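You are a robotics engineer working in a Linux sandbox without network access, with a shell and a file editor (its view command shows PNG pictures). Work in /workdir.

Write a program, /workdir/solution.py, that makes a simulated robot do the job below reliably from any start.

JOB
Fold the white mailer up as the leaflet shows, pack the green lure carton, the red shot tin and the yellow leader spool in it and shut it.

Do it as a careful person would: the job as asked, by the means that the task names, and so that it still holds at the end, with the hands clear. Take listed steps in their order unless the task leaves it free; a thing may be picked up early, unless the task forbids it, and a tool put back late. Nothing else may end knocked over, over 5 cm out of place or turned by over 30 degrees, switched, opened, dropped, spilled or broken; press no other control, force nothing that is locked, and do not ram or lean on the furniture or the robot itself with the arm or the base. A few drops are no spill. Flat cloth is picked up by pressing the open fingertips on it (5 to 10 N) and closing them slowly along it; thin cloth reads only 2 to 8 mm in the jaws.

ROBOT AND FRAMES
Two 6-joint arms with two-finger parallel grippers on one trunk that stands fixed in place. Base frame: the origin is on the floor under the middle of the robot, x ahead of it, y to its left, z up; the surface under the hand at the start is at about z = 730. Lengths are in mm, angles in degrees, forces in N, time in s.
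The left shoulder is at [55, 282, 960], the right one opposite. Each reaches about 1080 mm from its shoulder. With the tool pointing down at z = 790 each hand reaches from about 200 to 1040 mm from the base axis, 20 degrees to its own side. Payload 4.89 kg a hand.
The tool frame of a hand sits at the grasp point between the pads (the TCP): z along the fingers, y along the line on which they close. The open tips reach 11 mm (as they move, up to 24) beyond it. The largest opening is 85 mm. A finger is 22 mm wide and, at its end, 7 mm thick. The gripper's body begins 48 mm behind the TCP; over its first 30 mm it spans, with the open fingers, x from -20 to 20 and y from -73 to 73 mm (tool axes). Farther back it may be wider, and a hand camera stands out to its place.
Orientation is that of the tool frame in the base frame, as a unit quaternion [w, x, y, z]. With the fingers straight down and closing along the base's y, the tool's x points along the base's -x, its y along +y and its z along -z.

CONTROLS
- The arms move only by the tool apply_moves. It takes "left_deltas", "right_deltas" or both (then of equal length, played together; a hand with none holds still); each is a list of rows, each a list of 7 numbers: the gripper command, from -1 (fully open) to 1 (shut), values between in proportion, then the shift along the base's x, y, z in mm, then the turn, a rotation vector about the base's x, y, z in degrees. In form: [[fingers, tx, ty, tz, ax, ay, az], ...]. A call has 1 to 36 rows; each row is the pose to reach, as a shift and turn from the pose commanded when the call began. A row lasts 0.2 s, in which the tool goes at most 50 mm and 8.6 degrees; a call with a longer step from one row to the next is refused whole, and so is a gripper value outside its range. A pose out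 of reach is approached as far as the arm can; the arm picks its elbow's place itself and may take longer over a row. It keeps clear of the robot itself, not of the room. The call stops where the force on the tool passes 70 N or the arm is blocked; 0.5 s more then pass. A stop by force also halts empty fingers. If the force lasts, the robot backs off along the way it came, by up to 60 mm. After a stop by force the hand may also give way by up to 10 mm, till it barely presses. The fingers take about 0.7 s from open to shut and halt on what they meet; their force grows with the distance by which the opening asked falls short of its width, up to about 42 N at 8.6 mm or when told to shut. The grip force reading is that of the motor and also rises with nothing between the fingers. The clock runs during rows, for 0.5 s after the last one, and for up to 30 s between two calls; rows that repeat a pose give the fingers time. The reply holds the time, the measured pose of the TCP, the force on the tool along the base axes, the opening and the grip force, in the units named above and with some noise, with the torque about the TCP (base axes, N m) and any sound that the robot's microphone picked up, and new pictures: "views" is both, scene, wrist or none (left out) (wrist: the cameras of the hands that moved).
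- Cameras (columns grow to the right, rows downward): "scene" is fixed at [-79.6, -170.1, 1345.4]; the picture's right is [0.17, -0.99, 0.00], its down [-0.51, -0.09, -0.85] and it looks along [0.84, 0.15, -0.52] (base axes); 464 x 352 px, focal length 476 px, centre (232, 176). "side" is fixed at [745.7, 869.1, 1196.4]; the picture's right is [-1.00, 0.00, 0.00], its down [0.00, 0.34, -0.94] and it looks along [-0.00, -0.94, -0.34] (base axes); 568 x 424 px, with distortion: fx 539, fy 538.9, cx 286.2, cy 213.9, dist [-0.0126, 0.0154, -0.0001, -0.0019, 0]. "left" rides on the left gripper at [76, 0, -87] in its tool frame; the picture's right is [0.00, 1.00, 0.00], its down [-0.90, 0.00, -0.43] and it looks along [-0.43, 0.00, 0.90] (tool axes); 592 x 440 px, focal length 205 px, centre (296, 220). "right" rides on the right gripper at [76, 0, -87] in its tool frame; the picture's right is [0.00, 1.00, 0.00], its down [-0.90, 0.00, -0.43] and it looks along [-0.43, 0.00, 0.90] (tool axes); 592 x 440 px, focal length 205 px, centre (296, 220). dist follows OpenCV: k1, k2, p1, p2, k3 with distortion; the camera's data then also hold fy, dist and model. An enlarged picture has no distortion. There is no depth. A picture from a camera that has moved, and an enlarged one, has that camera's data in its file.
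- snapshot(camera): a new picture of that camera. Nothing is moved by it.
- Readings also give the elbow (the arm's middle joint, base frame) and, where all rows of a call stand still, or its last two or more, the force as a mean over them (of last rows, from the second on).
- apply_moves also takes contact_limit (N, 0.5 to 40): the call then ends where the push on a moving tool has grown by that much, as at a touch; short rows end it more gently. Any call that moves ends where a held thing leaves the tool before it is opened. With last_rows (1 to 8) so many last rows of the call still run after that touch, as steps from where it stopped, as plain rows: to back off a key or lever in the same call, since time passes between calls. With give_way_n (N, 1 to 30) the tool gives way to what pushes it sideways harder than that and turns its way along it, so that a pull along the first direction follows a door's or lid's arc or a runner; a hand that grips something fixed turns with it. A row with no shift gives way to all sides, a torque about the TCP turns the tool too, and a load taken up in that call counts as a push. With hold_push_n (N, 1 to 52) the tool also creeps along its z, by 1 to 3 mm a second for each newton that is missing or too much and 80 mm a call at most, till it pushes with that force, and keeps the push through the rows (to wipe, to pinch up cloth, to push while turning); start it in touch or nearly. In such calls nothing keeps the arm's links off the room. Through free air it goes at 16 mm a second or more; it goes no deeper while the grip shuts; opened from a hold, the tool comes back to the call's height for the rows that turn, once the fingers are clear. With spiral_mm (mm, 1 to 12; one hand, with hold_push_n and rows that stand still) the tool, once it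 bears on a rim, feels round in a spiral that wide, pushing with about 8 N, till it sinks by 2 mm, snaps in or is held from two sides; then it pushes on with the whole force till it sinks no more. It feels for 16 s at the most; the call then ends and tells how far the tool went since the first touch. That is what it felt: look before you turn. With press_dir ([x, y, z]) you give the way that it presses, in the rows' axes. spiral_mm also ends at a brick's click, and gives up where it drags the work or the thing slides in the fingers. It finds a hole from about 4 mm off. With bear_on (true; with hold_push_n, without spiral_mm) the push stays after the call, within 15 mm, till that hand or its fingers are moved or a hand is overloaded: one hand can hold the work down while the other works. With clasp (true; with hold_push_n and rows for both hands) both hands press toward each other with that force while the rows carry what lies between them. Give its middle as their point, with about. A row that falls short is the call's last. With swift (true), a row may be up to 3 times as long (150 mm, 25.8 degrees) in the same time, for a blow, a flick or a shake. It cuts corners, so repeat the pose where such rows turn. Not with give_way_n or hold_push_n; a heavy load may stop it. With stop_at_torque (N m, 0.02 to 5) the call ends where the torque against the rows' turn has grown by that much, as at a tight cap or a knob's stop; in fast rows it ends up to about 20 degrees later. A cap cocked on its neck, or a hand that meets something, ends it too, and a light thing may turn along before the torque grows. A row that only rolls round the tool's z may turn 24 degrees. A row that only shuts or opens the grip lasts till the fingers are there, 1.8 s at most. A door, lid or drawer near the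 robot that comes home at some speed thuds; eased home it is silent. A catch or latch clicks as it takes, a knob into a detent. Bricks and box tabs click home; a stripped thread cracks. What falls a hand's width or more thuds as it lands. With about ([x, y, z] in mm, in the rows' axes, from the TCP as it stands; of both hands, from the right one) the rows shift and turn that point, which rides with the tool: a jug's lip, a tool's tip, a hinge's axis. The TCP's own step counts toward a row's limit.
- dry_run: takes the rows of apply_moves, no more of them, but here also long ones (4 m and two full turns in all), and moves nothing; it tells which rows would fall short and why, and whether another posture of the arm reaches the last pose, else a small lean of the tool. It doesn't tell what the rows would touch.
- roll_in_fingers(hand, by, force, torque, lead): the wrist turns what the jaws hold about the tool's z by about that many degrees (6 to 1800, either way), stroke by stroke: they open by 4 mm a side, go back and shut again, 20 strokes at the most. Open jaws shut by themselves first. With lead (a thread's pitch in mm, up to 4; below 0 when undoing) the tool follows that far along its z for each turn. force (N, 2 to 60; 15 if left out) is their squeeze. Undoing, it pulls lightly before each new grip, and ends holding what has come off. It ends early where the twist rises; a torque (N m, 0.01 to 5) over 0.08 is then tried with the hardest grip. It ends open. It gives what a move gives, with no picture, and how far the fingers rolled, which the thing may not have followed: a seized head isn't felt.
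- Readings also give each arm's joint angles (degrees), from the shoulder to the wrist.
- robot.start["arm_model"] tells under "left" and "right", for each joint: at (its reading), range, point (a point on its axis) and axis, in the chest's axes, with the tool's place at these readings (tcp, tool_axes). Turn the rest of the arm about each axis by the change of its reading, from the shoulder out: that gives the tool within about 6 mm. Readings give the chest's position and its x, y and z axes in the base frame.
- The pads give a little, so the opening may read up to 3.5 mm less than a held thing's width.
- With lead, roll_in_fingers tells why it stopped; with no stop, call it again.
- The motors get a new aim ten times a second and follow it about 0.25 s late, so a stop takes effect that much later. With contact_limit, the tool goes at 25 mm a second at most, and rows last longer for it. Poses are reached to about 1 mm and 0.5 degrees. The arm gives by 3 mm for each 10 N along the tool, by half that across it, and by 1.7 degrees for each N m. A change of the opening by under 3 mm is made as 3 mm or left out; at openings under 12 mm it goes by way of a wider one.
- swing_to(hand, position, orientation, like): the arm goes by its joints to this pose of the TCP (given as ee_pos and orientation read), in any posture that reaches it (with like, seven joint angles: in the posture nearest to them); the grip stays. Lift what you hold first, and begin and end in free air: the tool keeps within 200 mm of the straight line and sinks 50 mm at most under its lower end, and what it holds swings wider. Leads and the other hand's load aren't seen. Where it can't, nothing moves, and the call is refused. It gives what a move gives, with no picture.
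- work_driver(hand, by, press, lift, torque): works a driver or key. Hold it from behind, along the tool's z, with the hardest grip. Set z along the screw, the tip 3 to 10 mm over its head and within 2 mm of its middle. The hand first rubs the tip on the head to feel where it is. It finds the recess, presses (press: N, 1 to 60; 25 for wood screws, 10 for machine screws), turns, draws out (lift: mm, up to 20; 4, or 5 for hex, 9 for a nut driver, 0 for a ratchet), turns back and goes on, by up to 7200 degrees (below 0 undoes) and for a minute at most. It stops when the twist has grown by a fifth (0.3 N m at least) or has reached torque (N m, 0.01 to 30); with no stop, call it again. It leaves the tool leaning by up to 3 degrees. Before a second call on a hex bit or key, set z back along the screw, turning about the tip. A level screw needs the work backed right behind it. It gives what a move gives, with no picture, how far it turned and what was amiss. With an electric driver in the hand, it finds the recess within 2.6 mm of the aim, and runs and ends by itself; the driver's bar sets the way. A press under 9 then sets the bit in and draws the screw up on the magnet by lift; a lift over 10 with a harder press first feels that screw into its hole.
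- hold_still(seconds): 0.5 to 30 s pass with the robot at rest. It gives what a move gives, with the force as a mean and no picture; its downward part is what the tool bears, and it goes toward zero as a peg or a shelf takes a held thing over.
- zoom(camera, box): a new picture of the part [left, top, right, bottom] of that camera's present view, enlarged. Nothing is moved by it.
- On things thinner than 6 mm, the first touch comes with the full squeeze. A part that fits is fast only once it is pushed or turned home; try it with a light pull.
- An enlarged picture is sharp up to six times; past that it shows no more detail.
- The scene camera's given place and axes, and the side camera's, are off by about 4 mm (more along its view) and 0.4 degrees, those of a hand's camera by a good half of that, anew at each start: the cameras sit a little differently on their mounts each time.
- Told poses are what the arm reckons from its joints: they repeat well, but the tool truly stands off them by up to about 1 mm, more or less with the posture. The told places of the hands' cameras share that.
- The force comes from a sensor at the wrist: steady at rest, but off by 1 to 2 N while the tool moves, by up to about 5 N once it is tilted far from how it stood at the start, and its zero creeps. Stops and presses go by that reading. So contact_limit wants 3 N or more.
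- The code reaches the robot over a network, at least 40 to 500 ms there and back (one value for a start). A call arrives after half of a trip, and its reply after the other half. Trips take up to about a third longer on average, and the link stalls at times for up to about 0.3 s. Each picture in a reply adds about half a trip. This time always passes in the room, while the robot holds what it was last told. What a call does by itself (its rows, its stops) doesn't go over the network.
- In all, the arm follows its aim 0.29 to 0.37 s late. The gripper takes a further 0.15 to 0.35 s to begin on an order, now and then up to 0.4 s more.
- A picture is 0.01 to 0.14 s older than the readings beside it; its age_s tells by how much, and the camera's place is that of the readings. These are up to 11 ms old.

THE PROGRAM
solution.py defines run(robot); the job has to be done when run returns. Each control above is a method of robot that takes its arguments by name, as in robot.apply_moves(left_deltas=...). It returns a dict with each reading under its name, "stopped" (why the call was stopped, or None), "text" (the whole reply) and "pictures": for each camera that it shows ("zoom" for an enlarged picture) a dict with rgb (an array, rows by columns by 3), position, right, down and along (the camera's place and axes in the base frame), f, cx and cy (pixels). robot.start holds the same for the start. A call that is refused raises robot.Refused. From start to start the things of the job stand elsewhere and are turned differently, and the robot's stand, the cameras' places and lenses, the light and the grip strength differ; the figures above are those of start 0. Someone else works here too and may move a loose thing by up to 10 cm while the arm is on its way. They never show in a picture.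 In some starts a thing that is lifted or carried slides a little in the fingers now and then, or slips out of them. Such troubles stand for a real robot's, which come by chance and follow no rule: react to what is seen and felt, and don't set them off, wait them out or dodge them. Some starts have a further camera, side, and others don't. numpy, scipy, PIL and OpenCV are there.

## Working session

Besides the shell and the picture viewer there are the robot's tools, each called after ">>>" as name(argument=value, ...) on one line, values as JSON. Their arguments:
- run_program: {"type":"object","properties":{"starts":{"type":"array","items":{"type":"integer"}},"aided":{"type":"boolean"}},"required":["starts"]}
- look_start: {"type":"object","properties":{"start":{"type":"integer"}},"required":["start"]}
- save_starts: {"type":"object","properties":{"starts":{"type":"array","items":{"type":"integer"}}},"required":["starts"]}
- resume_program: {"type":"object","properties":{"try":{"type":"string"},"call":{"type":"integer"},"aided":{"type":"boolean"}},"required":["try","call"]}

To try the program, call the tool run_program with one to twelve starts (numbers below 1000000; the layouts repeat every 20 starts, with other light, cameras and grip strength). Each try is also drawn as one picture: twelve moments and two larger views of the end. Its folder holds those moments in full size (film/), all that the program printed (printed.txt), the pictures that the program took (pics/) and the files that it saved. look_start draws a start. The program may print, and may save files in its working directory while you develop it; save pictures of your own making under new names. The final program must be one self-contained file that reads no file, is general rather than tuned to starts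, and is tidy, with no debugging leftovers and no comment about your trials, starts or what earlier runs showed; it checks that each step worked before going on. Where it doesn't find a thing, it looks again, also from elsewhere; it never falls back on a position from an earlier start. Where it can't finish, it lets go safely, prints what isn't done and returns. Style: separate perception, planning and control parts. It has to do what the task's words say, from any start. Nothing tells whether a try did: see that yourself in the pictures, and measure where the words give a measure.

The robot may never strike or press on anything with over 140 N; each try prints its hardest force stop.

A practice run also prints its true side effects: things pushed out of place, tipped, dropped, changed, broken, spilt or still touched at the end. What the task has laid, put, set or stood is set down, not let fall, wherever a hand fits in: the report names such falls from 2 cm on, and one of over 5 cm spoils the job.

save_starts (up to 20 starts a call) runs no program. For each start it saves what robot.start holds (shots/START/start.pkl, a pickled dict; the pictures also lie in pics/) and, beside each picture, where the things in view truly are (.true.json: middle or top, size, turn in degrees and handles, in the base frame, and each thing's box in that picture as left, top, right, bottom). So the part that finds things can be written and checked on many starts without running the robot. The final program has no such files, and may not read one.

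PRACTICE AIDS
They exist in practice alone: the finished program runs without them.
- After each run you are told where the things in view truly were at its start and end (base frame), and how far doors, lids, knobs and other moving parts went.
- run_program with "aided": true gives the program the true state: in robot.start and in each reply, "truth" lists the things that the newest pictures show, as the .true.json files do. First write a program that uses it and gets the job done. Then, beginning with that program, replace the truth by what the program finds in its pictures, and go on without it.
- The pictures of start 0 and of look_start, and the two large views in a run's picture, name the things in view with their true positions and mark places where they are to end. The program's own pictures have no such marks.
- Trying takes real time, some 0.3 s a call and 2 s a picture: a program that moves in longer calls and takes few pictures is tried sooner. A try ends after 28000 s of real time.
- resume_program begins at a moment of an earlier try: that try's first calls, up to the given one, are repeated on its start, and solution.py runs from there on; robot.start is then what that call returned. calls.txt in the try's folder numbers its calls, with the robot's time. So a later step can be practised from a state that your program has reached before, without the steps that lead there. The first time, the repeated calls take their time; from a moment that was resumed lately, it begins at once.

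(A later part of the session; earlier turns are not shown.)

```bash
cd /workdir; cat src/b_see.py
```

```text
# ======================================================================================================================
# Perception
# ======================================================================================================================

class View:
    """A picture with its camera. `mount` is a shift (mm) and a turn (degrees) of the camera in its own axes."""

    def __init__(self, camera, picture):
        self.camera, self.data = camera, picture
        self.rgb = np.asarray(picture['rgb'], np.float32)
        self.position = np.asarray(picture['position'], float)
        self.axes = np.array([picture['right'], picture['down'], picture['along']], float)
        self.blue = cv2.GaussianBlur(self.rgb[..., 2], (0, 0), 0.5)

    def eye(self, mount):
        return self.position + mount[:3] @ self.axes

    def project(self, points, mount):
        """Pixels of points in the base frame; those behind the camera land far outside the picture."""
        local = (points - self.eye(mount)) @ self.axes.T
        local = local - np.cross(np.radians(mount[3:6]), local)
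        depth = np.maximum(local[..., 2], 1e-3)
        x, y = np.clip(local[..., 0] / depth, -3, 3), np.clip(local[..., 1] / depth, -3, 3)
        data = self.data
        if data.get('dist') is not None:
            k1, k2, p1, p2, k3 = data['dist']
            r2 = np.minimum(x * x + y * y, 1.5)
            gain = 1 + k1 * r2 + k2 * r2 ** 2 + k3 * r2 ** 3
            x, y = x * gain + 2 * p1 * x * y + p2 * (r2 + 2 * x * x), y * gain + 2 * p2 * x * y + p1 * (r2 + 2 * y * y)
        return np.stack([data['cx'] + data['f'] * x, data['cy'] + data.get('fy', data['f']) * y], -1) - 0.5

    def contains(self, pixels, border=3):
        height, width = self.blue.shape
        return np.all((pixels > border) & (pixels < (width - 1 - border, height - 1 - border)), -1)


def sample(image, pixels):
    """The image's values at a two-dimensional array of pixels; 0 outside."""
    return cv2.remap(image, np.ascontiguousarray(pixels, np.float32), None, cv2.INTER_LINEAR)


def colours(rgb):
    """Masks of the colours that matter here."""
    red, green, blue = np.moveaxis(rgb, -1, 0) + 1
    g, b = green / red, blue / red
    return {'wood': (red > 35) & (g > 0.36) & (g < 0.72) & (g - b > 0.19) & (g - b < 0.54),
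            'white': (blue > 85) & (b > 0.72) & (b < 1.25) & (g > 0.84) & (g < 1.15),
            'red': (red > 60) & (g < 0.62) & (g - b < 0.17),
            'yellow': (red > 70) & (g < 1.2) & (g - b > 0.56),
            'green': (green > 18) & (g > 1.35) & (green > 0.95 * blue),
            'dark': rgb.max(-1) < 35}


class Grid:
    """A raster over the table, in the base frame."""

    def __init__(self, low, high, step):
        self.low, self.step = np.asarray(low, float), step
        self.xy = np.stack(np.meshgrid(*(np.arange(a, b, step) for a, b in zip(low, high))), -1).astype(float)

    def at(self, height):
        return np.dstack([self.xy, np.full(self.xy.shape[:2], TABLE + height)])

    def cells(self, points):
        return (points[..., :2] - self.low) / self.step

    def filled(self, outlines):
        mask = np.zeros(self.xy.shape[:2], np.uint8)
        for outline in outlines:
            cv2.fillPoly(mask, [np.round(self.cells(outline) * 16).astype(np.int32)], 1, shift=4)
        return mask


def paint(outlines, yaw, step, radius):
    """A square mask, centred on the origin, of outlines turned by yaw."""
    half = int(radius / step) * step
    turn = rot(Z, yaw)[:2, :2]
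    return Grid((-half, -half), (half + 1, half + 1), step).filled([np.array(o)[:, :2] @ turn.T for o in outlines])


def outline_match(evidence, outlines, yaws, step, radius, band):
    """The cell and yaw at which the evidence is highest just inside the outlines and lowest just outside; the score."""
    best = (-np.inf, None, None)
    for yaw in yaws:
        body = paint(outlines, yaw, step, radius)
        inner, outer = body - cv2.erode(body, None, iterations=band), cv2.dilate(body, None, iterations=band) - body
        kernel = (inner / inner.sum() - outer / outer.sum()).astype(np.float32)
        score = cv2.filter2D(evidence, -1, kernel, borderType=cv2.BORDER_CONSTANT) / 2
        if score.max() > best[0]:
            best = float(score.max()), np.unravel_index(score.argmax(), score.shape), yaw
    return best


class Outline:
    """Points along the edges of all panels, and which of them a camera can make out."""

    def __init__(self):
        self.labels = np.full((620, 620), -1, np.int16)
        for index, panel in enumerate(PANELS.values()):
            self.labels[paint([panel.outline], 0, 1, 310)[:620, :620] > 0] = index
        names = list(PANELS)
        parents = np.array([names.index(p.parent) if p.parent else -2 for p in PANELS.values()] + [-2])
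        points, normals, owners = [], [], []
        for index, panel in enumerate(PANELS.values()):
            corners = np.array(panel.outline, float)
            sense = np.sign(cv2.contourArea(corners.astype(np.float32), True))
            for a, b in zip(corners, np.roll(corners, -1, 0)):
                count = max(int(np.linalg.norm(b - a) / 5), 1)
                points += [(*(a + (b - a) * (k + 0.5) / count), MID) for k in range(count)]
                normals += [sense * unit(vec(b[1] - a[1], a[0] - b[0], 0))] * count
                owners += [index] * count
        self.points, self.normals, self.owners = np.array(points), np.array(normals), np.array(owners)
        beside = self.label(self.points + 1.2 * self.normals)
        self.crease = (parents[beside] == self.owners) | (parents[self.owners] == beside)

    def label(self, points):
        cells = np.clip(np.round(points[..., :2]).astype(int) + 310, 0, 619)
        return self.labels[cells[..., 1], cells[..., 0]]

    def first_hit(self, eye, points, turns, shifts):
        """How far along the rays from the eye through the points the first panel lies (1 is at the point)."""
        start = np.einsum('pi,pij->pj', eye - shifts, turns)[:, None]
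        rays = (points - eye) @ turns
        reach = (MID - start[..., 2]) / np.where(abs(rays[..., 2]) < 1e-6, 1e-6, rays[..., 2])
        on_panel = self.label(start + np.clip(reach, -9, 9)[..., None] * rays) == np.arange(len(turns))[:, None]
        return np.where(on_panel & (reach > 0), reach, np.inf).min(0)

    def seen(self, mailer, eye, only=None):
        """Edges where white card ends for this eye: (panel, point and direction on the flat blank, a point inside)."""
        keep = slice(None) if only is None else np.isin(self.owners, [list(PANELS).index(n) for n in only])
        owners, points, normals, crease = self.owners[keep], self.points[keep], self.normals[keep], self.crease[keep]
        turns, shifts = fold_panels(mailer.angles)
        eye = mailer.frame.from_base(eye)
        toward = unit(np.einsum('ni,nij->nj', eye - shifts[owners], turns[owners]) - points)
        along = np.cross(Z, normals)
        across = unit(np.cross(along, toward)) * np.sign(toward[:, 2:])
        edge = points + MID * np.where(crease[:, None], across, np.sign(toward[:, 2:]) * Z)

        def hit(flat):
            return self.first_hit(eye, np.einsum('nij,nj->ni', turns[owners], flat) + shifts[owners], turns, shifts)

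        open_to_view = (hit(edge - 2.5 * normals) > 0.975) & (hit(edge + 2 * across) > 0.975)
        silhouette = np.isinf(hit(edge + 3 * across))
        cut_face = ~crease & (np.sum(toward * normals, 1) > 0.35)
        good = open_to_view & (abs(toward[:, 2]) > 0.12) & (silhouette | cut_face)
        return owners[good], edge[good], along[good], (edge - across)[good]


Edges = namedtuple('Edges', 'view owners points pixels normals')


class Eyes:
    """Finds the mailer and the items in pictures, and learns how the hands' cameras sit on their mounts."""

    MOUNT_SPREAD = vec(2, 2, 2, 0.3, 0.3, 0.3)
    BLOOM = 0.4                 # pixels by which white spills over its edge

    def __init__(self):
        self.outline = Outline()
        self.mounts = {camera: np.zeros(6) for camera in ('left', 'right', 'scene', 'side')}

    def from_above(self, view, points):
        """The view's colour masks at a raster of points."""
        pixels = view.project(points, self.mounts[view.camera])
        masks = colours(sample(view.rgb, pixels))
        inside = view.contains(pixels, 1)
        return {name: mask & inside for name, mask in masks.items()} | {'seen': inside & ~masks['dark']}

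    def find_blank(self, views):
        """The frame in which the flat blank's outline best parts white from wood."""
        grid = Grid((0, -800), (1200, 800), 6)
        masks = [self.from_above(view, grid.at(2 * MID)) for view in views]
        wood, white = (sum(m[name].astype(np.float32) for m in masks) for name in ('wood', 'white'))
        evidence = (white - wood) / np.maximum(white + wood, 1)
        _, cell, yaw = outline_match(evidence, [p.outline for p in PANELS.values()], range(0, 360, 4), 6, 330, 2)
        return Frame(*grid.xy[cell], yaw)

    def find_item(self, item, views, table):
        """The frame of an item on the table, or None. Its colour finds it, its outline against the wood places it."""
        best, on_table = (0.45, None), table.inside(table.grid.at(0)) > -20
        for view in views:
            spots = self.from_above(view, table.grid.at(item.height))[item.colour] & on_table
            count, _, stats, middles = cv2.connectedComponentsWithStats(spots.astype(np.uint8))
            for index in sorted(range(1, count), key=lambda i: -stats[i, cv2.CC_STAT_AREA])[:3]:
                if stats[index, cv2.CC_STAT_AREA] * table.grid.step ** 2 > 300:
                    spot = table.grid.low + middles[index] * table.grid.step
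                    best = max(best, self.place_item(item, view, spot), key=lambda found: found[0])
        return best[1]

    def in_tray(self, item, views, frame):
        """Whether the item's colour shows within the walls of the tray that stands in this frame."""
        grid = Grid((-84, -54), (84, 54), 3)
        points = frame.to_base(grid.at(30) - TABLE * Z)
        return any(self.from_above(view, points)[item.colour].sum() * grid.step ** 2 > item.patch for view in views)

    def place_item(self, item, view, spot):
        """How well the item's outline fits near a spot, and where."""
        grid = Grid(spot - item.length - 10, spot + item.length + 10, 2)
        top, waist = (self.from_above(view, grid.at(item.height * share)) for share in (1, 0.4))
        own = top[item.colour] | top['white'] | top['yellow'] if item.colour == 'green' else top[item.colour]
        bare = top['wood'] | waist['wood']
        evidence = (own & ~bare) - 1.0 * bare - 0.5 * (~own & ~bare & top['seen'])
        yaws = [0] if item.is_round else range(0, 180, 3)
        radius = 0.7 * item.length + 10
        score, cell, yaw = outline_match(np.float32(evidence), [item_outline(item)], yaws, grid.step, radius, 4)
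        frame = Frame(*grid.xy[cell], yaw)
        share = top[item.colour][grid.filled([frame.to_base(item_outline(item))]) > 0].mean()
        return score * (share > (0.15 if item.colour == 'green' else 0.55)), frame

    @staticmethod
    def placed(mailer, owners, points):
        turns, shifts = fold_panels(mailer.angles)
        return mailer.frame.to_base(np.einsum('nij,nj->ni', turns[owners], points) + shifts[owners])

    def expected_edges(self, mailer, view, only=None):
        """Where the mailer's edges should be in the view, leaving out those that the black hands hide."""
        mount = self.mounts[view.camera]
        owners, points, along, inside = self.outline.seen(mailer, view.eye(mount), only)
        pixels, ahead, inner = (view.project(self.placed(mailer, owners, p), mount)
                                for p in (points, points + along, inside))
        normals = unit((ahead - pixels)[:, ::-1] * (1, -1) + 1e-9)
        normals *= np.sign(np.sum(normals * (pixels - inner), 1))[:, None]
        keep = view.contains(pixels)
        if keep.any():
            around = sample(view.rgb, pixels[:, None] + normals[:, None] * vec(-5, -2.5)[:, None])
            keep &= around.max((1, 2)) > 32
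        return Edges(view, owners[keep], points[keep], pixels[keep], normals[keep])

    @staticmethod
    def contrast(edges, reach):
        """How sharply white ends (0 to 1) at offsets across the edges; also the offsets and the blue's slope there."""
        offsets = np.arange(-reach - 1.5, reach + 1.6, 0.5)
        blue = sample(edges.view.blue, edges.pixels[:, None] + edges.normals[:, None] * offsets[:, None])
        inside, outside = blue[:, :-6], np.minimum(blue[:, 5:-1], blue[:, 6:])
        strength = np.clip(np.log((inside + 12) / (outside + 12)) / 0.6, 0, 1) * (inside > 45)
        return strength, offsets[3:-3], blue[:, 2:-4] - blue[:, 4:-2]

    def found_edges(self, edges, reach):
        """The edges moved to where the picture has them; those without a clear step there are left out."""
        if not len(edges.pixels):
            return edges
        strength, offsets, slope = self.contrast(edges, reach)
        peaks = (slope[:, 1:-1] >= slope[:, :-2]) & (slope[:, 1:-1] > slope[:, 2:]) & (slope[:, 1:-1] > 6)
        merit = peaks * strength[:, 1:-1] * (1 - 0.3 * abs(offsets[1:-1]) / reach)
        rows, best = np.arange(len(merit)), merit.argmax(1) + 1
        before, peak, after = (slope[rows, best + k] for k in (-1, 0, 1))
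        offset = offsets[best] + 0.25 * (after - before) / np.maximum(2 * peak - before - after, 1e-3)
        keep = merit.max(1) > 0.35
        pixels = edges.pixels + edges.normals * (offset[:, None] - self.BLOOM)
        return Edges(edges.view, edges.owners[keep], edges.points[keep], pixels[keep], edges.normals[keep])

    def fit(self, mailer, views, creases=(), reaches=(8, 4, 2.5), calibrate=False):
        """Fits the mailer's frame and the named creases to the views' edges, with `calibrate` the mounts too."""
        cameras = sorted({view.camera for view in views}) if calibrate else []
        spread = np.concatenate([(30, 30, 10), [8] * len(creases)] + [self.MOUNT_SPREAD] * len(cameras))
        prior = np.concatenate([(0, 0, 0), [mailer.angles.get(c, 0) for c in creases], np.zeros(6 * len(cameras))])
        values = np.concatenate([prior[:3 + len(creases)]] + [self.mounts[c] for c in cameras])

        def unpack(v):
            mounts = dict(zip(cameras, v[3 + len(creases):].reshape(-1, 6)))
            return Mailer(mailer.frame.moved(*v[:3]), mailer.angles | dict(zip(creases, v[3:]))), self.mounts | mounts

        def errors(v, found):
            guess, mounts = unpack(v)
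            return np.concatenate([
                np.sum((e.view.project(self.placed(guess, e.owners, e.points), mounts[e.view.camera]) - e.pixels)
                       * e.normals, 1) for e in found])

        for reach in reaches:
            guess, self.mounts = unpack(values)
            found = [self.found_edges(self.expected_edges(guess, view), reach) for view in views]
            error = errors(values, found)
            slopes = np.array([errors(values + step, found) - error for step in 0.01 * np.eye(len(values))]).T / 0.01
            change = np.zeros(len(values))
            for scale in np.geomspace(reach / 2, 0.6, 8):
                weights = 1 / (1 + ((error + slopes @ change) / scale) ** 2) / 4
                change = -np.linalg.solve((slopes.T * weights) @ slopes + np.diag(spread ** -2.0),
                                          (slopes.T * weights) @ error + (values - prior) / spread ** 2)
            values = values + change
        guess, self.mounts = unpack(values)
        return guess

    def support(self, mailer, views, only=None, reach=1.5):
        """For each expected edge point, how clearly the views show it (0 to 1)."""
        expected = [self.expected_edges(mailer, view, only) for view in views]
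        return np.concatenate([self.contrast(e, reach)[0].max(1) for e in expected if len(e.pixels)] + [np.zeros(0)])

    def agreement(self, mailer, views, only=None):
        """The share of the expected edges that the views show."""
        support = self.support(mailer, views, only)
        return support.sum() / (len(support) + 3)

    def merit(self, mailer, views, only=None, reach=1.5):
        """Expected edges that are there, weighed against those that are not."""
        return np.sum(self.support(mailer, views, only, reach) - 0.45)

    def search(self, mailer, views):
        """The mailer shifted and turned to the places where its outline best parts white from wood."""
        moves = np.array(list(product(range(-132, 133, 12), range(-132, 133, 12), range(-40, 41, 8))))
        frames, scores = [mailer.frame.moved(*move) for move in moves], 0
        axes, origins = np.array([f.axes.T for f in frames]), np.array([f.origin for f in frames])[:, None]
        for view in views:
            mount, masks = self.mounts[view.camera], colours(view.rgb)
            evidence = cv2.GaussianBlur(np.float32(masks['white']) - masks['wood'], (0, 0), 2)
            owners, edge, _, inside = (a[::4] for a in self.outline.seen(mailer, view.eye(mount)))
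            for sign in (1, -1):
                points = mailer.frame.from_base(self.placed(mailer, owners, edge + 8 * sign * (inside - edge)))
                scores = scores + sign * sample(evidence, view.project(points @ axes + origins, mount)).sum(1)
        for _ in range(3):
            best = scores.argmax()
            scores[np.linalg.norm((moves - moves[best]) * (1, 1, 2), axis=1) < 30] = -np.inf
            yield Mailer(frames[best], mailer.angles)

    def scan(self, mailer, views, crease):
        """The mailer with one crease at the angle that the views bear out best."""
        guesses = [Mailer(mailer.frame, mailer.angles | {crease: angle}) for angle in range(-50, 111, 4)]
        return max(guesses, key=lambda guess: self.merit(guess, views, carried_by(crease), 4))

    def track(self, mailer, views, doubtful):
        """The mailer as the views show it, even if it has been moved or doubtful creases are not as believed."""
        def better(old, guesses, only=None, lead=0.1):
            fitted = (self.fit(guess, views, creases, (10, 8, 5, 4, 2.5)) for guess in guesses)
            best = max(fitted, key=lambda m: self.merit(m, views))
            clear = self.agreement(best, views, only) > self.agreement(old, views, only) + lead
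            return best if clear and self.merit(best, views) > self.merit(old, views) + 6 else old

        creases = sorted({*doubtful, *mailer.loose()})
        found = self.fit(mailer, views, creases)
        if self.agreement(found, views) < 0.6:
            found = better(found, [mailer, *self.search(mailer, views)])
        for crease in doubtful:
            if self.agreement(found, views, carried_by(crease)) < 0.55:
                found = better(found, [self.scan(found, views, crease)], carried_by(crease), 0.3)
        return found


class Table:
    """The table's top and the leaflet that stands at its far edge, seen while the blank lies flat in the frame `home`.

    Both are rectangles in `frame`, which is `home` turned to lie along the table.
    """

    LEAFLET_WIDTH = 420
    LEAFLET_LEAN = 0.45         # how far the leaflet recedes for each mm of height

    def __init__(self, eyes, views, home):
        def opened(mask, radius):
            disc = cv2.getStructuringElement(cv2.MORPH_ELLIPSE, (radius // 2 + 1,) * 2)
            return cv2.morphologyEx(mask.astype(np.uint8), cv2.MORPH_OPEN, disc)

        self.grid = grid = Grid(home.origin[:2] - 700, home.origin[:2] + 700, 4)
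        masks = [eyes.from_above(view, grid.at(0)) for view in views]
        wood, seen = (sum(m[name].astype(int) for m in masks) for name in ('wood', 'seen'))
        blank = grid.filled([home.to_base(np.insert(p.outline, 2, 0, 1)) for p in PANELS.values()])
        blank = cv2.dilate(blank, None, iterations=2) > 0
        bare = (wood >= 2) & (2 * wood > seen)
        labels = cv2.connectedComponents(opened(bare | blank, 16))[1]
        bare &= labels == labels[tuple(np.array(labels.shape) // 2)]
        near = bare & (np.linalg.norm(grid.at(0) - home.origin, axis=-1) < 360)
        turn = cv2.minAreaRect(grid.xy[near].astype(np.float32))[2] - home.yaw
        self.frame = home.moved(0, 0, wrap(turn, 90))
        x, y, _ = np.moveaxis(self.frame.from_base(grid.at(0)), -1, 0)
        self.low, self.high = vec(x[bare].min(), y[near].min()), vec(x[near].max(), y[near].max())
        covered = opened((self.inside(grid.at(0)) > 0) & (wood < 1 + seen // 4) & ~blank, 56) > 0
        self.leaflet = None
        if covered.any():
            self.leaflet = x[covered].max() - self.LEAFLET_WIDTH, x[covered].max(), np.percentile(y[covered], 3) - 6

    def inside(self, points):
        """How far points of the base frame lie inside the table's edge."""
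        local = self.frame.from_base(points)[..., :2]
        return np.minimum(local - self.low, self.high - local).min(-1)

    def from_neighbours(self, points):
        """How far points lie before the table's far edge and its left end, beyond which other furniture stands."""
        x, y, _ = np.moveaxis(self.frame.from_base(points), -1, 0)
        return self.high[1] - y, x - self.low[0]

    def from_leaflet(self, points):
        x, y, z = np.moveaxis(self.frame.from_base(points), -1, 0)
        if self.leaflet is None:
            return np.full(x.shape, np.inf)
        left, right, front = self.leaflet
        return box_distance(np.maximum(left - x, x - right), (front + self.LEAFLET_LEAN * z - y) * 0.9)
```

```bash
cd /workdir; cat dev/hook.py; echo ------; cat tmp/t19.py; echo ------; cat tmp/t22.py; echo -----; cat tmp/t7.py; echo ----; cat tmp/t15.py; echo ---; cat tmp/t16.py; cat tmp/ed.py
```

```text
# ---------------------------------------------------------------- dev hook
import pickle, base64, zlib, traceback
np.set_printoptions(precision=1, suppress=True, linewidth=200)
CREASE={'back wall':'back','front wall':'front','lid':'lid','tuck flap':'tuck'}
for _s in ('left','right'): CREASE|={f'{_s} {a}':f'{_s} {b}' for a,b in (('front ear','front ear'),('back ear','back ear'),('lid wing','wing'),('outer wall','outer'),('wall top','top'),('inner wall','inner'))}
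def short(n): return ''.join(w[0] for w in n.split()).upper() if ' ' in n else n[:2]
class _LC:
    def look_closer(self, view, centre, radius, mount):
        """An enlarged picture of what lies round a point in a fixed camera's view."""
        size = vec(*view.blue.shape[::-1])
        half = np.minimum(size / 2, size / size[1] * radius * view.data['f'] / np.linalg.norm(centre - view.position))
        middle = np.clip(view.project(centre, mount), half, size - half)
        box = [int(v) for v in (*(middle - half), *(middle + half))]
        return View(view.camera, self.robot.zoom(camera=view.camera, box=box)['pictures']['zoom'])
Arms.look_closer=_LC.look_closer
class Spy:
    def __init__(s,r,k=0): s._r=r; s.k=k; s.moved=-1; s.truth={}; s.t=r.start.get('time_s',0); s.note(r.start); s.log=open('moves.txt','w')
    def note(s,rep):
        for t in rep.get('truth') or []: s.truth[t['name']]=(t,s.k)
    def __getattr__(s,n):
        v=getattr(s._r,n)
        if n in ('start','Refused'): return v
        def f(**kw):
            s.k+=1; rep=v(**kw); s.note(rep); s.t=rep.get('time_s',s.t)
            if n=='apply_moves':
                s.moved=s.k; x=[l[:230] for l in rep['text'].split('\n') if 'out of reach' in l or l.startswith('stopped')]
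                m=f'   !{s.k} '+(rep.get('heard') or '')+' '.join(x)
                if x or rep.get('heard'): s.log.write(m+'\n')
                if x and 'as much as was asked' not in x[0] and not('left the tool' in x[0] and s.step[:4] in('lock','shut')) or rep.get('heard') not in (None,'','click, click'): print(m[:170])
            return rep
        return f
    def fresh(s): return {n:t for n,(t,k) in s.truth.items() if k>getattr(s,'moved',-1)}
def true_mailer(T,old):
    P=[];B=[]; ang={CREASE[n[13:]]:t['now'] for n,t in T.items() if n[13:] in CREASE and 'now' in t}
    for n,loc in (('back wall',(0,HY)),('front wall',(0,-HY)),('right outer wall',(HX,0)),('left outer wall',(-HX,0))):
        if 'white mailer '+n in T: P.append(loc); B.append(T['white mailer '+n]['pivot'][:2])
    if 'white mailer' in T: P.append((0,0)); B.append(T['white mailer']['centre'][:2])
    if len(P)<3: return Mailer(old.frame,old.angles|ang),ang
    P=np.array(P,float);B=np.array(B,float);a=P-P.mean(0);b=B-B.mean(0)
    th=np.degrees(np.arctan2((a[:,0]*b[:,1]-a[:,1]*b[:,0]).sum(),(a*b).sum()))
    return Mailer(Frame(*(B.mean(0)-rot(Z,th)[:2,:2]@P.mean(0)),th),old.angles|ang),ang
def fr(f): return (f.x,f.y,f.yaw)
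def show(a): return ' '.join(f'{short(n)}{v:.0f}' for n,v in a.items() if abs(v)>1.5)
def dump_state(job):
    P=job.planner; t=P.table
    d=dict(frame=fr(job.mailer.frame),angles=job.mailer.angles,mounts=job.eyes.mounts,aims={s:tuple(w) for s,w in job.arms.aims.items()},stack=job.stack,
      items={i.name:fr(f) for i,f in P.items.items()},shoulders=P.shoulders,table=dict(frame=fr(t.frame),low=t.low,high=t.high,leaflet=t.leaflet,glow=t.grid.low),
      reply={k:v for k,v in job.arms.reply.items() if k not in('pictures','truth','arm_model')},first=[(v.camera,{k:(x if k!='rgb' else np.zeros_like(x)) for k,x in v.data.items()}) for v in job.first_views])
    return base64.b64encode(zlib.compress(pickle.dumps(d))).decode()
def load_state(robot,txt):
    d=pickle.loads(zlib.decompress(base64.b64decode(txt))); job=DevJob.__new__(DevJob)
    job.arms=Arms.__new__(Arms); job.arms.robot=robot; job.arms.reply=d['reply']; job.arms.heard=''; job.arms.aims={s:Way(*w) for s,w in d['aims'].items()}
    job.eyes=Eyes(); job.eyes.mounts=d['mounts']; P=job.planner=Planner.__new__(Planner); P.shoulders=d['shoulders']; P.items={i:Frame(*d['items'][i.name]) for i in ITEMS if i.name in d['items']}
    t=P.table=Table.__new__(Table); x=d['table']; t.frame=Frame(*x['frame']); t.low,t.high,t.leaflet=x['low'],x['high'],x['leaflet']; t.grid=Grid(x['glow'],x['glow']+1400,4)
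    job.mailer=Mailer(Frame(*d['frame']),d['angles']); job.stack=d['stack']; job.taken_from=None; job.tried=[]; job.stand=Frame(*d['frame']); job.grips={}; job.first_views=[View(*v) for v in d['first']]
    return job
class DevJob(Job):
    def move(self,paths,step=40,**o):
        try: return Job.move(self,paths,step,**o)
        finally:
            A=self.arms; R=A.robot; F=self.mailer.frame
            R.log.write(f'{R.k} t{R.t:.1f} '+' | '.join(f"{NAME[s][0]}{'*' if s in paths else ' '}{A.measured(s).out_of_base(F).tip} e{A.measured(s).out_of_base(F).tip-A.aim(s,F).tip} F{A.force(s)@F.axes} w{A.width(s)}" for s in NAME)+'\n'); R.log.flush()
    def slide_for(self,*a):
        f=self.mailer.frame; Job.slide_for(self,*a)
        if f is not self.mailer.frame: self.arms.robot.log.write(f'   slide {f.offset(self.mailer.frame).round()}\n')
    def inspect(self,*creases,**kw):
        R=self.arms.robot; old=Mailer(self.mailer.frame,self.mailer.angles); views=[]; look=self.arms.look
        def spy_look(*c): v=look(*c); views.extend(v); return v
        self.arms.look=spy_look; out=None
        try:
            if USE_TRUTH: self.arms.look('left','right')
            else: out=Job.inspect(self,*creases,**kw)
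        finally: del self.arms.look
        if ZOOM:
            sc=[v for v in self.first_views if v.camera=='scene'][0]; views.append(self.arms.look_closer(sc,old.frame.to_base(vec(0,30,70)),170,np.zeros(6)))
        true,ang=true_mailer(R.fresh(),old)
        pickle.dump(dict(views=[(v.camera,v.data) for v in views],old=(fr(old.frame),old.angles),true=(fr(true.frame),true.angles),seen=ang,mounts=self.eyes.mounts,creases=creases,step=R.step,things=R.fresh()),open(f'look{R.k:03d}.pkl','wb'))
        msg=f'   look{R.k} reckon{true.frame.offset(old.frame)}'
        if USE_TRUTH: self.mailer=true; out=old.frame.distance(true.frame)
        else: msg+=f' | vision{true.frame.offset(self.mailer.frame)} '+' '.join(f'{short(c)}{self.mailer.angles.get(c,0):.0f}({ang.get(c,np.nan):.0f})' for c in sorted({*creases,*old.loose()}))+f' a{self.eyes.agreement(self.mailer,views[:2]):.2f}'
        R.log.write(msg+' || '+show(ang)+'\n')
        odd=true.frame.distance(old.frame)>5 or true.frame.distance(self.mailer.frame)>4 or any(abs(ang[c]-self.mailer.angles[c])>6 or abs(ang[c]-old.angles.get(c,0))>8 for c in {*creases,*old.loose()} if c in ang)
        if odd: print(msg)
        return out
_in_tray=Eyes.in_tray
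def in_tray_spy(self,item,views,frame):
    pts=frame.to_base(Grid((-84,-54),(84,54),3).at(30)-TABLE*Z)
    open('tray.txt','a').write(item.name+' '+' '.join(f'{v.camera} {self.from_above(v,pts)[item.colour].mean():.3f}' for v in views)+'\n')
    return _in_tray(self,item,views,frame)
Eyes.in_tray=in_tray_spy
def run(robot):
    st=globals().get('STATE'); R=Spy(robot,st['k'] if st else 0); job=load_state(R,st['state']) if st else DevJob(R); states={}; marks=[]
    for i,(name,step) in enumerate(job.steps()):
        if st and i<st['step']: continue
        if i>=UNTIL: break
        R.step=name
        if job.mailer:
            states[i]=dict(k=R.k,step=i,state=dump_state(job)); pickle.dump(states,open('states.pkl','wb'))
        R.log.write(f'--- {i} {name}\n'); marks.append(f'{i}@{R.k}')
        for left in range(TRIES-1,-1,-1):
            try: step(); break
            except Exception as e:
                print('FAILED',name,R.k,repr(e)[:200],[f'{f.name}:{f.lineno}' for f in traceback.extract_tb(e.__traceback__)][1:])
                if job.mailer:
                    vs=job.arms.look('scene','left','right'); t,a=true_mailer(R.fresh(),job.mailer); print('   now',t.frame.offset(job.mailer.frame),show(a),[job.arms.width(s) for s in NAME])
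                if not isinstance(e,(Failure,robot.Refused)) or not left: print(*marks); return
                with suppress(Failure,robot.Refused): job.withdraw()
    print(*marks)
    print('END',R.k,R.t)
def resumed(robot,k,**aims):
    R=Spy(robot,k); job=load_state(R,STATE['state']); R.step='exp'
    if 'left_ee_pos' in robot.start: job.arms.reply=robot.start
    for s in NAME:
        if NAME[s] in aims: job.arms.aims[s]=aims[NAME[s]].in_base(job.mailer.frame)
    return job
def peek(job,tag,cams=('scene',),only=''):
    A=job.arms; A.look(*cams); t,a=true_mailer(A.robot.fresh(),job.mailer); F=job.mailer.frame
    print(tag,f'@{A.robot.k}',F.offset(t.frame),' '.join(f'{short(n)}{v:.1f}' for n,v in a.items() if only in n and abs(v)>1.5),'|',' | '.join(f"{A.measured(s).out_of_base(F).tip} F{A.force(s)@F.axes} w{A.width(s)}" for s in NAME))
def closeup(job,point,radius=90,cam='scene'):
    v=[v for v in job.first_views if v.camera==cam][0]; return job.arms.look_closer(v,job.mailer.frame.to_base(point),radius,np.zeros(6))
------
import sys; args=sys.argv[1:]; sys.argv=sys.argv[:1]
src=open('tmp/t18.py').read().split("if __name__=='x'")[0]; exec(src)
from multiprocessing import Pool; __name__='__main__'
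def one(r):
    d=state(r,1); P=planner(d); l=P.table.leaflet; P.table.leaflet=(l[1]-420,l[1],l[2]); M=Mailer(Frame(*d['frame']),{}); out=[]
    def go(tag,holder,paths,*states,turn=True):
        t=time.time(); s=P.best_stand(M,holder,paths,(M.angles,*states),turn); M.frame=M.frame.moved(*s)
        out.append(f'  {tag} {s} -> {P.table.frame.offset(M.frame).round()} card{P.card_cost([M.angles,*states],M.frame.to_base):.0f} {show(P,paths,M.frame)} t{time.time()-t:.1f}')
    paths = {LEFT: joined(*front_lift(), [floor_swing(FRONT_GRIP, 98, 12)]), RIGHT: [PRESS_FLOOR, PRESS_BACK]}
    for _ in range(3):
        if P.cost([M.frame],paths,[{}])[0]>45: go('drag',{RIGHT:[DRAG]},paths,turn=False)
    M.angles={'front':90,'back':39}; raised={'back':86,'lid':-37,'left back ear':-35,'right back ear':-35}; g=FRONT_GRIP
    go('back',{LEFT:[g]},{LEFT:[leaned(g,25),g],RIGHT:joined(*back_fold(39))},raised); M.angles|=raised
    for side,g in((RIGHT,FRONT_GRIP),(LEFT,holding_side(RIGHT))):
        legs=side_raise(side,g); w=joined(back_ear(side),front_ear(side),*(l[0] for l in legs),*side_roll(side,80))
        go(NAME[side],{-side:[g]},{side:w,-side:joined(*(l[1] for l in legs))})
        M.angles|={part(k,side):90 for k in('outer','top','inner','back ear','front ear')}
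    go('ready',{RIGHT:[g]},READY)
    return r,out
runs={}
for r in sorted(glob.glob('runs/0[45]*_start*')):
    r=r[5:]
    try: d=state(r,1); d['table']['glow']
    except Exception: continue
    n=int(r.split('start')[1]); runs[n%20 if n%20!=18 else n]=r
with Pool(4) as p:
    for r,out in p.map(one,[runs[k] for k in sorted(runs) if not args or str(k) in args]):
        bad=[o for o in out if args or re.search(r'(strain|leaf|trunk|behind|roll)\d\d|card[1-9]\d|drag',o)]
        print(r,' '.join(o.split('->')[1].split(']')[0]+']' for o in out).replace('  ',' ').replace('.',''),out[-1].split()[-1]); 
        for o in bad: print(o)
------
exec(open('tmp/t18.py').read().split("if __name__=='x'")[0])
for r in ('058_start64','058_start84'):
  d=state(r,4); P=planner(d); M=Mailer(Frame(*d['frame']),d['angles']); print(P.table.low,P.table.high,np.array(P.table.leaflet),P.table.frame.offset(M.frame),{i.name:P.table.frame.offset(f) for i,f in P.items.items()})
  g=Way(*d['aims'][LEFT]).out_of_base(M.frame); legs=side_raise(RIGHT,g); w=joined(back_ear(RIGHT),front_ear(RIGHT),*(l[0] for l in legs),*side_roll(RIGHT,80)); paths={RIGHT:w,LEFT:joined(*(l[1] for l in legs))}
  s=P.best_stand(M,{LEFT:[g]},paths,(M.angles,)); F=M.frame.moved(*s); print(s,P.table.frame.offset(F))
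  for m in (P.table.frame.offset(F),(-44,21,2),(-40,10,4),(-40,20,8),(-35,25,5),(-30,30,8),(-20,40,10)):
    F=P.table.frame.moved(*m); c=F.to_base(card_points(M.angles)); print(m,show(P,paths,F),'items',P.from_items(c).min().round(),'leaf',P.table.from_leaflet(c).min().round(),P.cost([F],paths,[M.angles]))
-----
exec(open('tmp/ld.py').read())
import json,zlib,base64
def state(run,step):
    return pickle.loads(zlib.decompress(base64.b64decode(pickle.load(open(f'runs/{run}/states.pkl','rb'))[step]['state'])))
def table(d):
    t=Table.__new__(Table); x=d['table']; t.frame=Frame(*x['frame']); t.low,t.high,t.leaflet=x['low'],x['high'],x['leaflet']; t.grid=Grid(x['glow'],x['glow']+1400,4); return t
def pic(run,n):
    j=json.load(open(f'runs/{run}/pics/{n}.json')); j['rgb']=np.array(Image.open(f'runs/{run}/pics/{n}.png').convert('RGB')); return View(n.split('_')[1],j)
if __name__=='__main__':
  d=state('050_start21',12); E=Eyes(); E.mounts=d['mounts']; T=table(d); print(T.low,T.high,T.leaflet,d['items'],d['frame'])
  for n in ('159_left','162_left'):
    v=pic('050_start21',n); f=E.find_item(ITEMS[2],[v],T); print(n,f and (f.x,f.y), E.place_item(ITEMS[2],v,vec(948,307))[0])
  px=v.project(vec(948,307,746)[None],np.zeros(6))[0].astype(int); print(px, v.rgb[px[1]-25:px[1]+26:10,px[0]-20])
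  print(v.rgb[px[1]-60:px[1]+61:20,px[0]-50])
  m=colours(v.rgb); sheet([v.rgb,np.dstack([m['yellow'],m['wood'],m['white']])*255.],2,w=592)
----
__name__='x'
exec(open('tmp/t7.py').read())
import os
def planner(d):
    P=Planner.__new__(Planner); P.shoulders=d['shoulders']; P.table=table(d); P.items={i:Frame(*d['items'][i.name]) for i in ITEMS if i.name in d['items']}; return P
if len(sys.argv)>1:
  for r in sorted(glob.glob('runs/05*_start*')):
    r=r[5:]
    try: d=state(r,10)
    except Exception as e: continue
    T=table(d); print(r,'table',T.low,T.high,'leaf',np.array(T.leaflet),'stand',T.frame.offset(Frame(*d['frame'])).round(),[T.frame.offset(Frame(*f)).round()[:2] for f in d['items'].values()])
  r='056_start78'; d=state(r,10); P=planner(d); M=Mailer(Frame(*d['frame']),d['angles']); item=ITEMS[0]; pl=P.items.pop(item)
  g,turn=P.best_grasp(item,pl,M,3,[]); start=g.way.in_base(pl).out_of_base(M.frame).opened(g.span-9); put=in_mailer(g,turn,3)
  over=put.moved(0,0,85); beside=over.moved(-170,-10,0); lifted=start.moved(0,0,32)
  route=[lifted,*P.route(LEFT,lifted,beside.moved(-5,0,-56),M.frame),beside]+P.route(LEFT,beside,over,M.frame)
  for w in route:
    b=np.array(hand_balls(w)); print(w.tip,'cam',bearing(w.axes[:,0]).round(),'z',w.axes[:,2],'leaf',(P.table.from_leaflet(M.frame.to_base(b[:,:3]))-b[:,3]).min().round(),'tray',(from_tray(b[:,:3])-b[:,3]).min().round())
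---
__name__='x'
exec(open('tmp/t7.py').read())
import os,inspect
src=open('src/b_see.py').read().replace("        self.leaflet = None\n","        self.leaflet = None; self.dbg=(covered,x,y,wood,seen)\n")
exec(src)
ims=[]
for r in sorted(glob.glob('runs/05[0-6]_start*'),key=lambda r:int(r.split('start')[1])%20):
    r=r[5:]
    try: d=state(r,1)
    except Exception as e: continue
    ns=sorted(n[:-4] for n in os.listdir(f'runs/{r}/pics') if n.endswith('png'))
    hand=[n for n in ns if not n.startswith('000') and n.split('_')[1] in('left','right')][:4]
    views=[pic(r,n) for n in hand+['000_scene','000_left','000_right']]
    E=Eyes(); E.mounts=d['mounts']; T=Table(E,views,Frame(*d['frame']))
    c,x,y,wood,seen=T.dbg
    cols=np.round(x[c]/20); fr=[y[c][cols==k].min() for k in np.unique(cols)]
    print(r,int(r.split('start')[1])%20,T.high,np.array(T.leaflet),'colmedian',np.median(fr).round(),'min',y[c].min().round(),'p5',np.percentile(y[c],5).round())
    if r[4:] in('start78','start85','start53','start65','start38','start22'):
        ims.append(np.dstack([c*255.,wood*36.,seen*36.]))
sheet(ims,4,w=380)
def sub(p,*pairs):
    s=open(p).read()
    for a,b in pairs:
        assert s.count(a)==1,(p,a,s.count(a))
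        s=s.replace(a,b)
    open(p,'w').write(s)
```

```bash
cd /workdir; cat tmp/t18.py; cat tmp/ld.py; nproc; cp -r src tmp/src_058; OMP_NUM_THREADS=1 python3 tmp/t22.py
```

```text
import sys; sys.argv=sys.argv[:1]
exec(open('tmp/t15.py').read())
def terms(P,side,path,F):
    place=F.to_base
    balls=np.array([b for w in path for b in hand_balls(w)]); m,r=place(balls[:,:3]),balls[:,3]
    trunk=box_distance(m[...,0]-162,m[...,2]-TABLE-100); behind,beside=P.table.from_neighbours(m)
    return dict(strain=P.strain(side,place(np.array([w.drawn_back(WRIST).tip for w in path]))),leaf=overlap(P.table.from_leaflet(m)-r,12),trunk=overlap(trunk-r,10),behind=overlap(behind-r,0),roll=overlap(175-abs(P.rolls(side,path,place)[0]),18))
READY={RIGHT: joined(tuck_grasp(RIGHT, 128, 60), [holding_tuck(RIGHT, 78)], *wing_fold(RIGHT, 78), BACKSTOP),
            LEFT: joined(*wing_fold(LEFT, 85), tuck_grasp(LEFT, 78, 40), *tuck_fold(), *lid_shut(80, 56))}
def show(P,paths,F): return ' | '.join(NAME[s][0]+' '+' '.join(f'{k}{v:.0f}' for k,v in terms(P,s,p,F).items() if v>0.5) for s,p in paths.items())
if __name__=='x':
  for r in sorted(glob.glob('runs/05[0-7]_start*'),key=lambda r:int(r.split('start')[1])%20):
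    r=r[5:]
    try: d=state(r,10)
    except Exception: continue
    P=planner(d); F=Frame(*d['frame']); print(r,P.table.frame.offset(F).round(),P.table.high[1].round(),show(P,READY,F))
  d=state('057_start78',10); P=planner(d); print({s:P.table.frame.from_base(v) for s,v in P.shoulders.items()})
import sys,pickle,time,glob; sys.path.insert(0,'tmp'); import common
from PIL import Image
for f in sorted(glob.glob('src/*.py')): exec(compile(open(f).read(),f,'exec'))
np.set_printoptions(precision=1,suppress=True,linewidth=220)
def true_frame(things):
    P=[];B=[]
    for t in things:
        n=t['name']
        if n=='white mailer': P.append((0,0)); B.append(t['centre'][:2])
        elif 'pivot' in t and 'mailer' in n:
            loc={'lid':(0,119.4),'tuck flap':(0,229),'back wall':(0,HY),'front wall':(0,-HY),'right outer wall':(HX,0),'left outer wall':(-HX,0),'right wall top':(156.3,0),'left wall top':(-156.3,0),'right inner wall':(163,0),'left inner wall':(-163,0)}.get(n[13:])
            if loc: P.append(loc); B.append(t['pivot'][:2])
    P=np.array(P,float);B=np.array(B,float);a=P-P.mean(0);b=B-B.mean(0)
    th=np.degrees(np.arctan2((a[:,0]*b[:,1]-a[:,1]*b[:,0]).sum(),(a*b).sum()))
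    return Frame(*(B.mean(0)-rot(Z,th)[:2,:2]@P.mean(0)),th)
def survey(i):
    d=pickle.load(open(f'runs/042_start{i}/survey.pkl','rb'))
    V={('start',k):View(k,p) for k,p in d['start']['pictures'].items()}
    V.update({(t,c):View(c,p) for t,c,p in d['views']})
    th={t['name']:t for t in d['truth']+d['truth2']+common.all_truth(i)}
    return V,true_frame(th.values()),th
def sheet(ims,cols,path='tmp/o.jpg',w=480):
    ims=[cv2.resize(np.clip(i,0,255).astype(np.uint8),(w,int(w*ims[0].shape[0]/ims[0].shape[1])),interpolation=cv2.INTER_AREA) for i in ims]; ims+=[0*ims[0]]*(-len(ims)%cols)
    Image.fromarray(np.vstack([np.hstack(ims[i:i+cols]) for i in range(0,len(ims),cols)])).save(path,quality=88)
S8=(0,4,5,7,9,12,13,16)
2
[-595.3 -184.2] [232.4 284.9] [-593.9 -173.9   84.2] [ 18.9 -85.   -3.5] {'green lure carton': array([-265.7,  -84.3,  -50.4]), 'red shot tin': array([-425. ,   -7.7,  165.6]), 'yellow leader spool': array([-471.1, -126.6,  135.6])}
[-18.  78. -58.] [  5.7  -6.1 -61.5]
[  5.7  -6.1 -61.5] r  | l roll2 items 192.0 leaf 29.0 [3.2]
(-44, 21, 2) r strain5 | l  items 12.0 leaf -5.0 [53.5]
(-40, 10, 4) r strain7 | l  items 5.0 leaf -1.0 [51.1]
(-40, 20, 8) r strain22 | l  items 6.0 leaf -2.0 [95.3]
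(-35, 25, 5) r strain16 | l  items 17.0 leaf 0.0 [71.7]
(-30, 30, 8) r strain33 | l  items 20.0 leaf 1.0 [120.]
(-20, 40, 10) r strain51 | l  items 31.0 leaf 7.0 [156.3]
[-596.5 -187.4] [231.5 284.8] [-593.8 -173.8   84.3] [ 25.5 -89.6  -3.3] {'green lure carton': array([-266.8,  -84.6,  -50.5]), 'red shot tin': array([-429.4,   -4.9,  165.5]), 'yellow leader spool': array([-474.3, -132.8,  135.5])}
[-24.  78. -58.] [  6.  -10.4 -61.3]
[  6.  -10.4 -61.3] r  | l roll2 items 191.0 leaf 28.0 [3.2]
(-44, 21, 2) r strain4 | l  items 13.0 leaf -5.0 [51.9]
(-40, 10, 4) r strain7 | l  items 6.0 leaf -1.0 [48.5]
(-40, 20, 8) r strain23 | l  items 7.0 leaf -1.0 [95.8]
(-35, 25, 5) r strain17 | l  items 18.0 leaf -0.0 [73.7]
(-30, 30, 8) r strain34 | l  items 21.0 leaf 1.0 [122.3]
(-20, 40, 10) r strain52 | l  items 32.0 leaf 8.0 [156.2]
```

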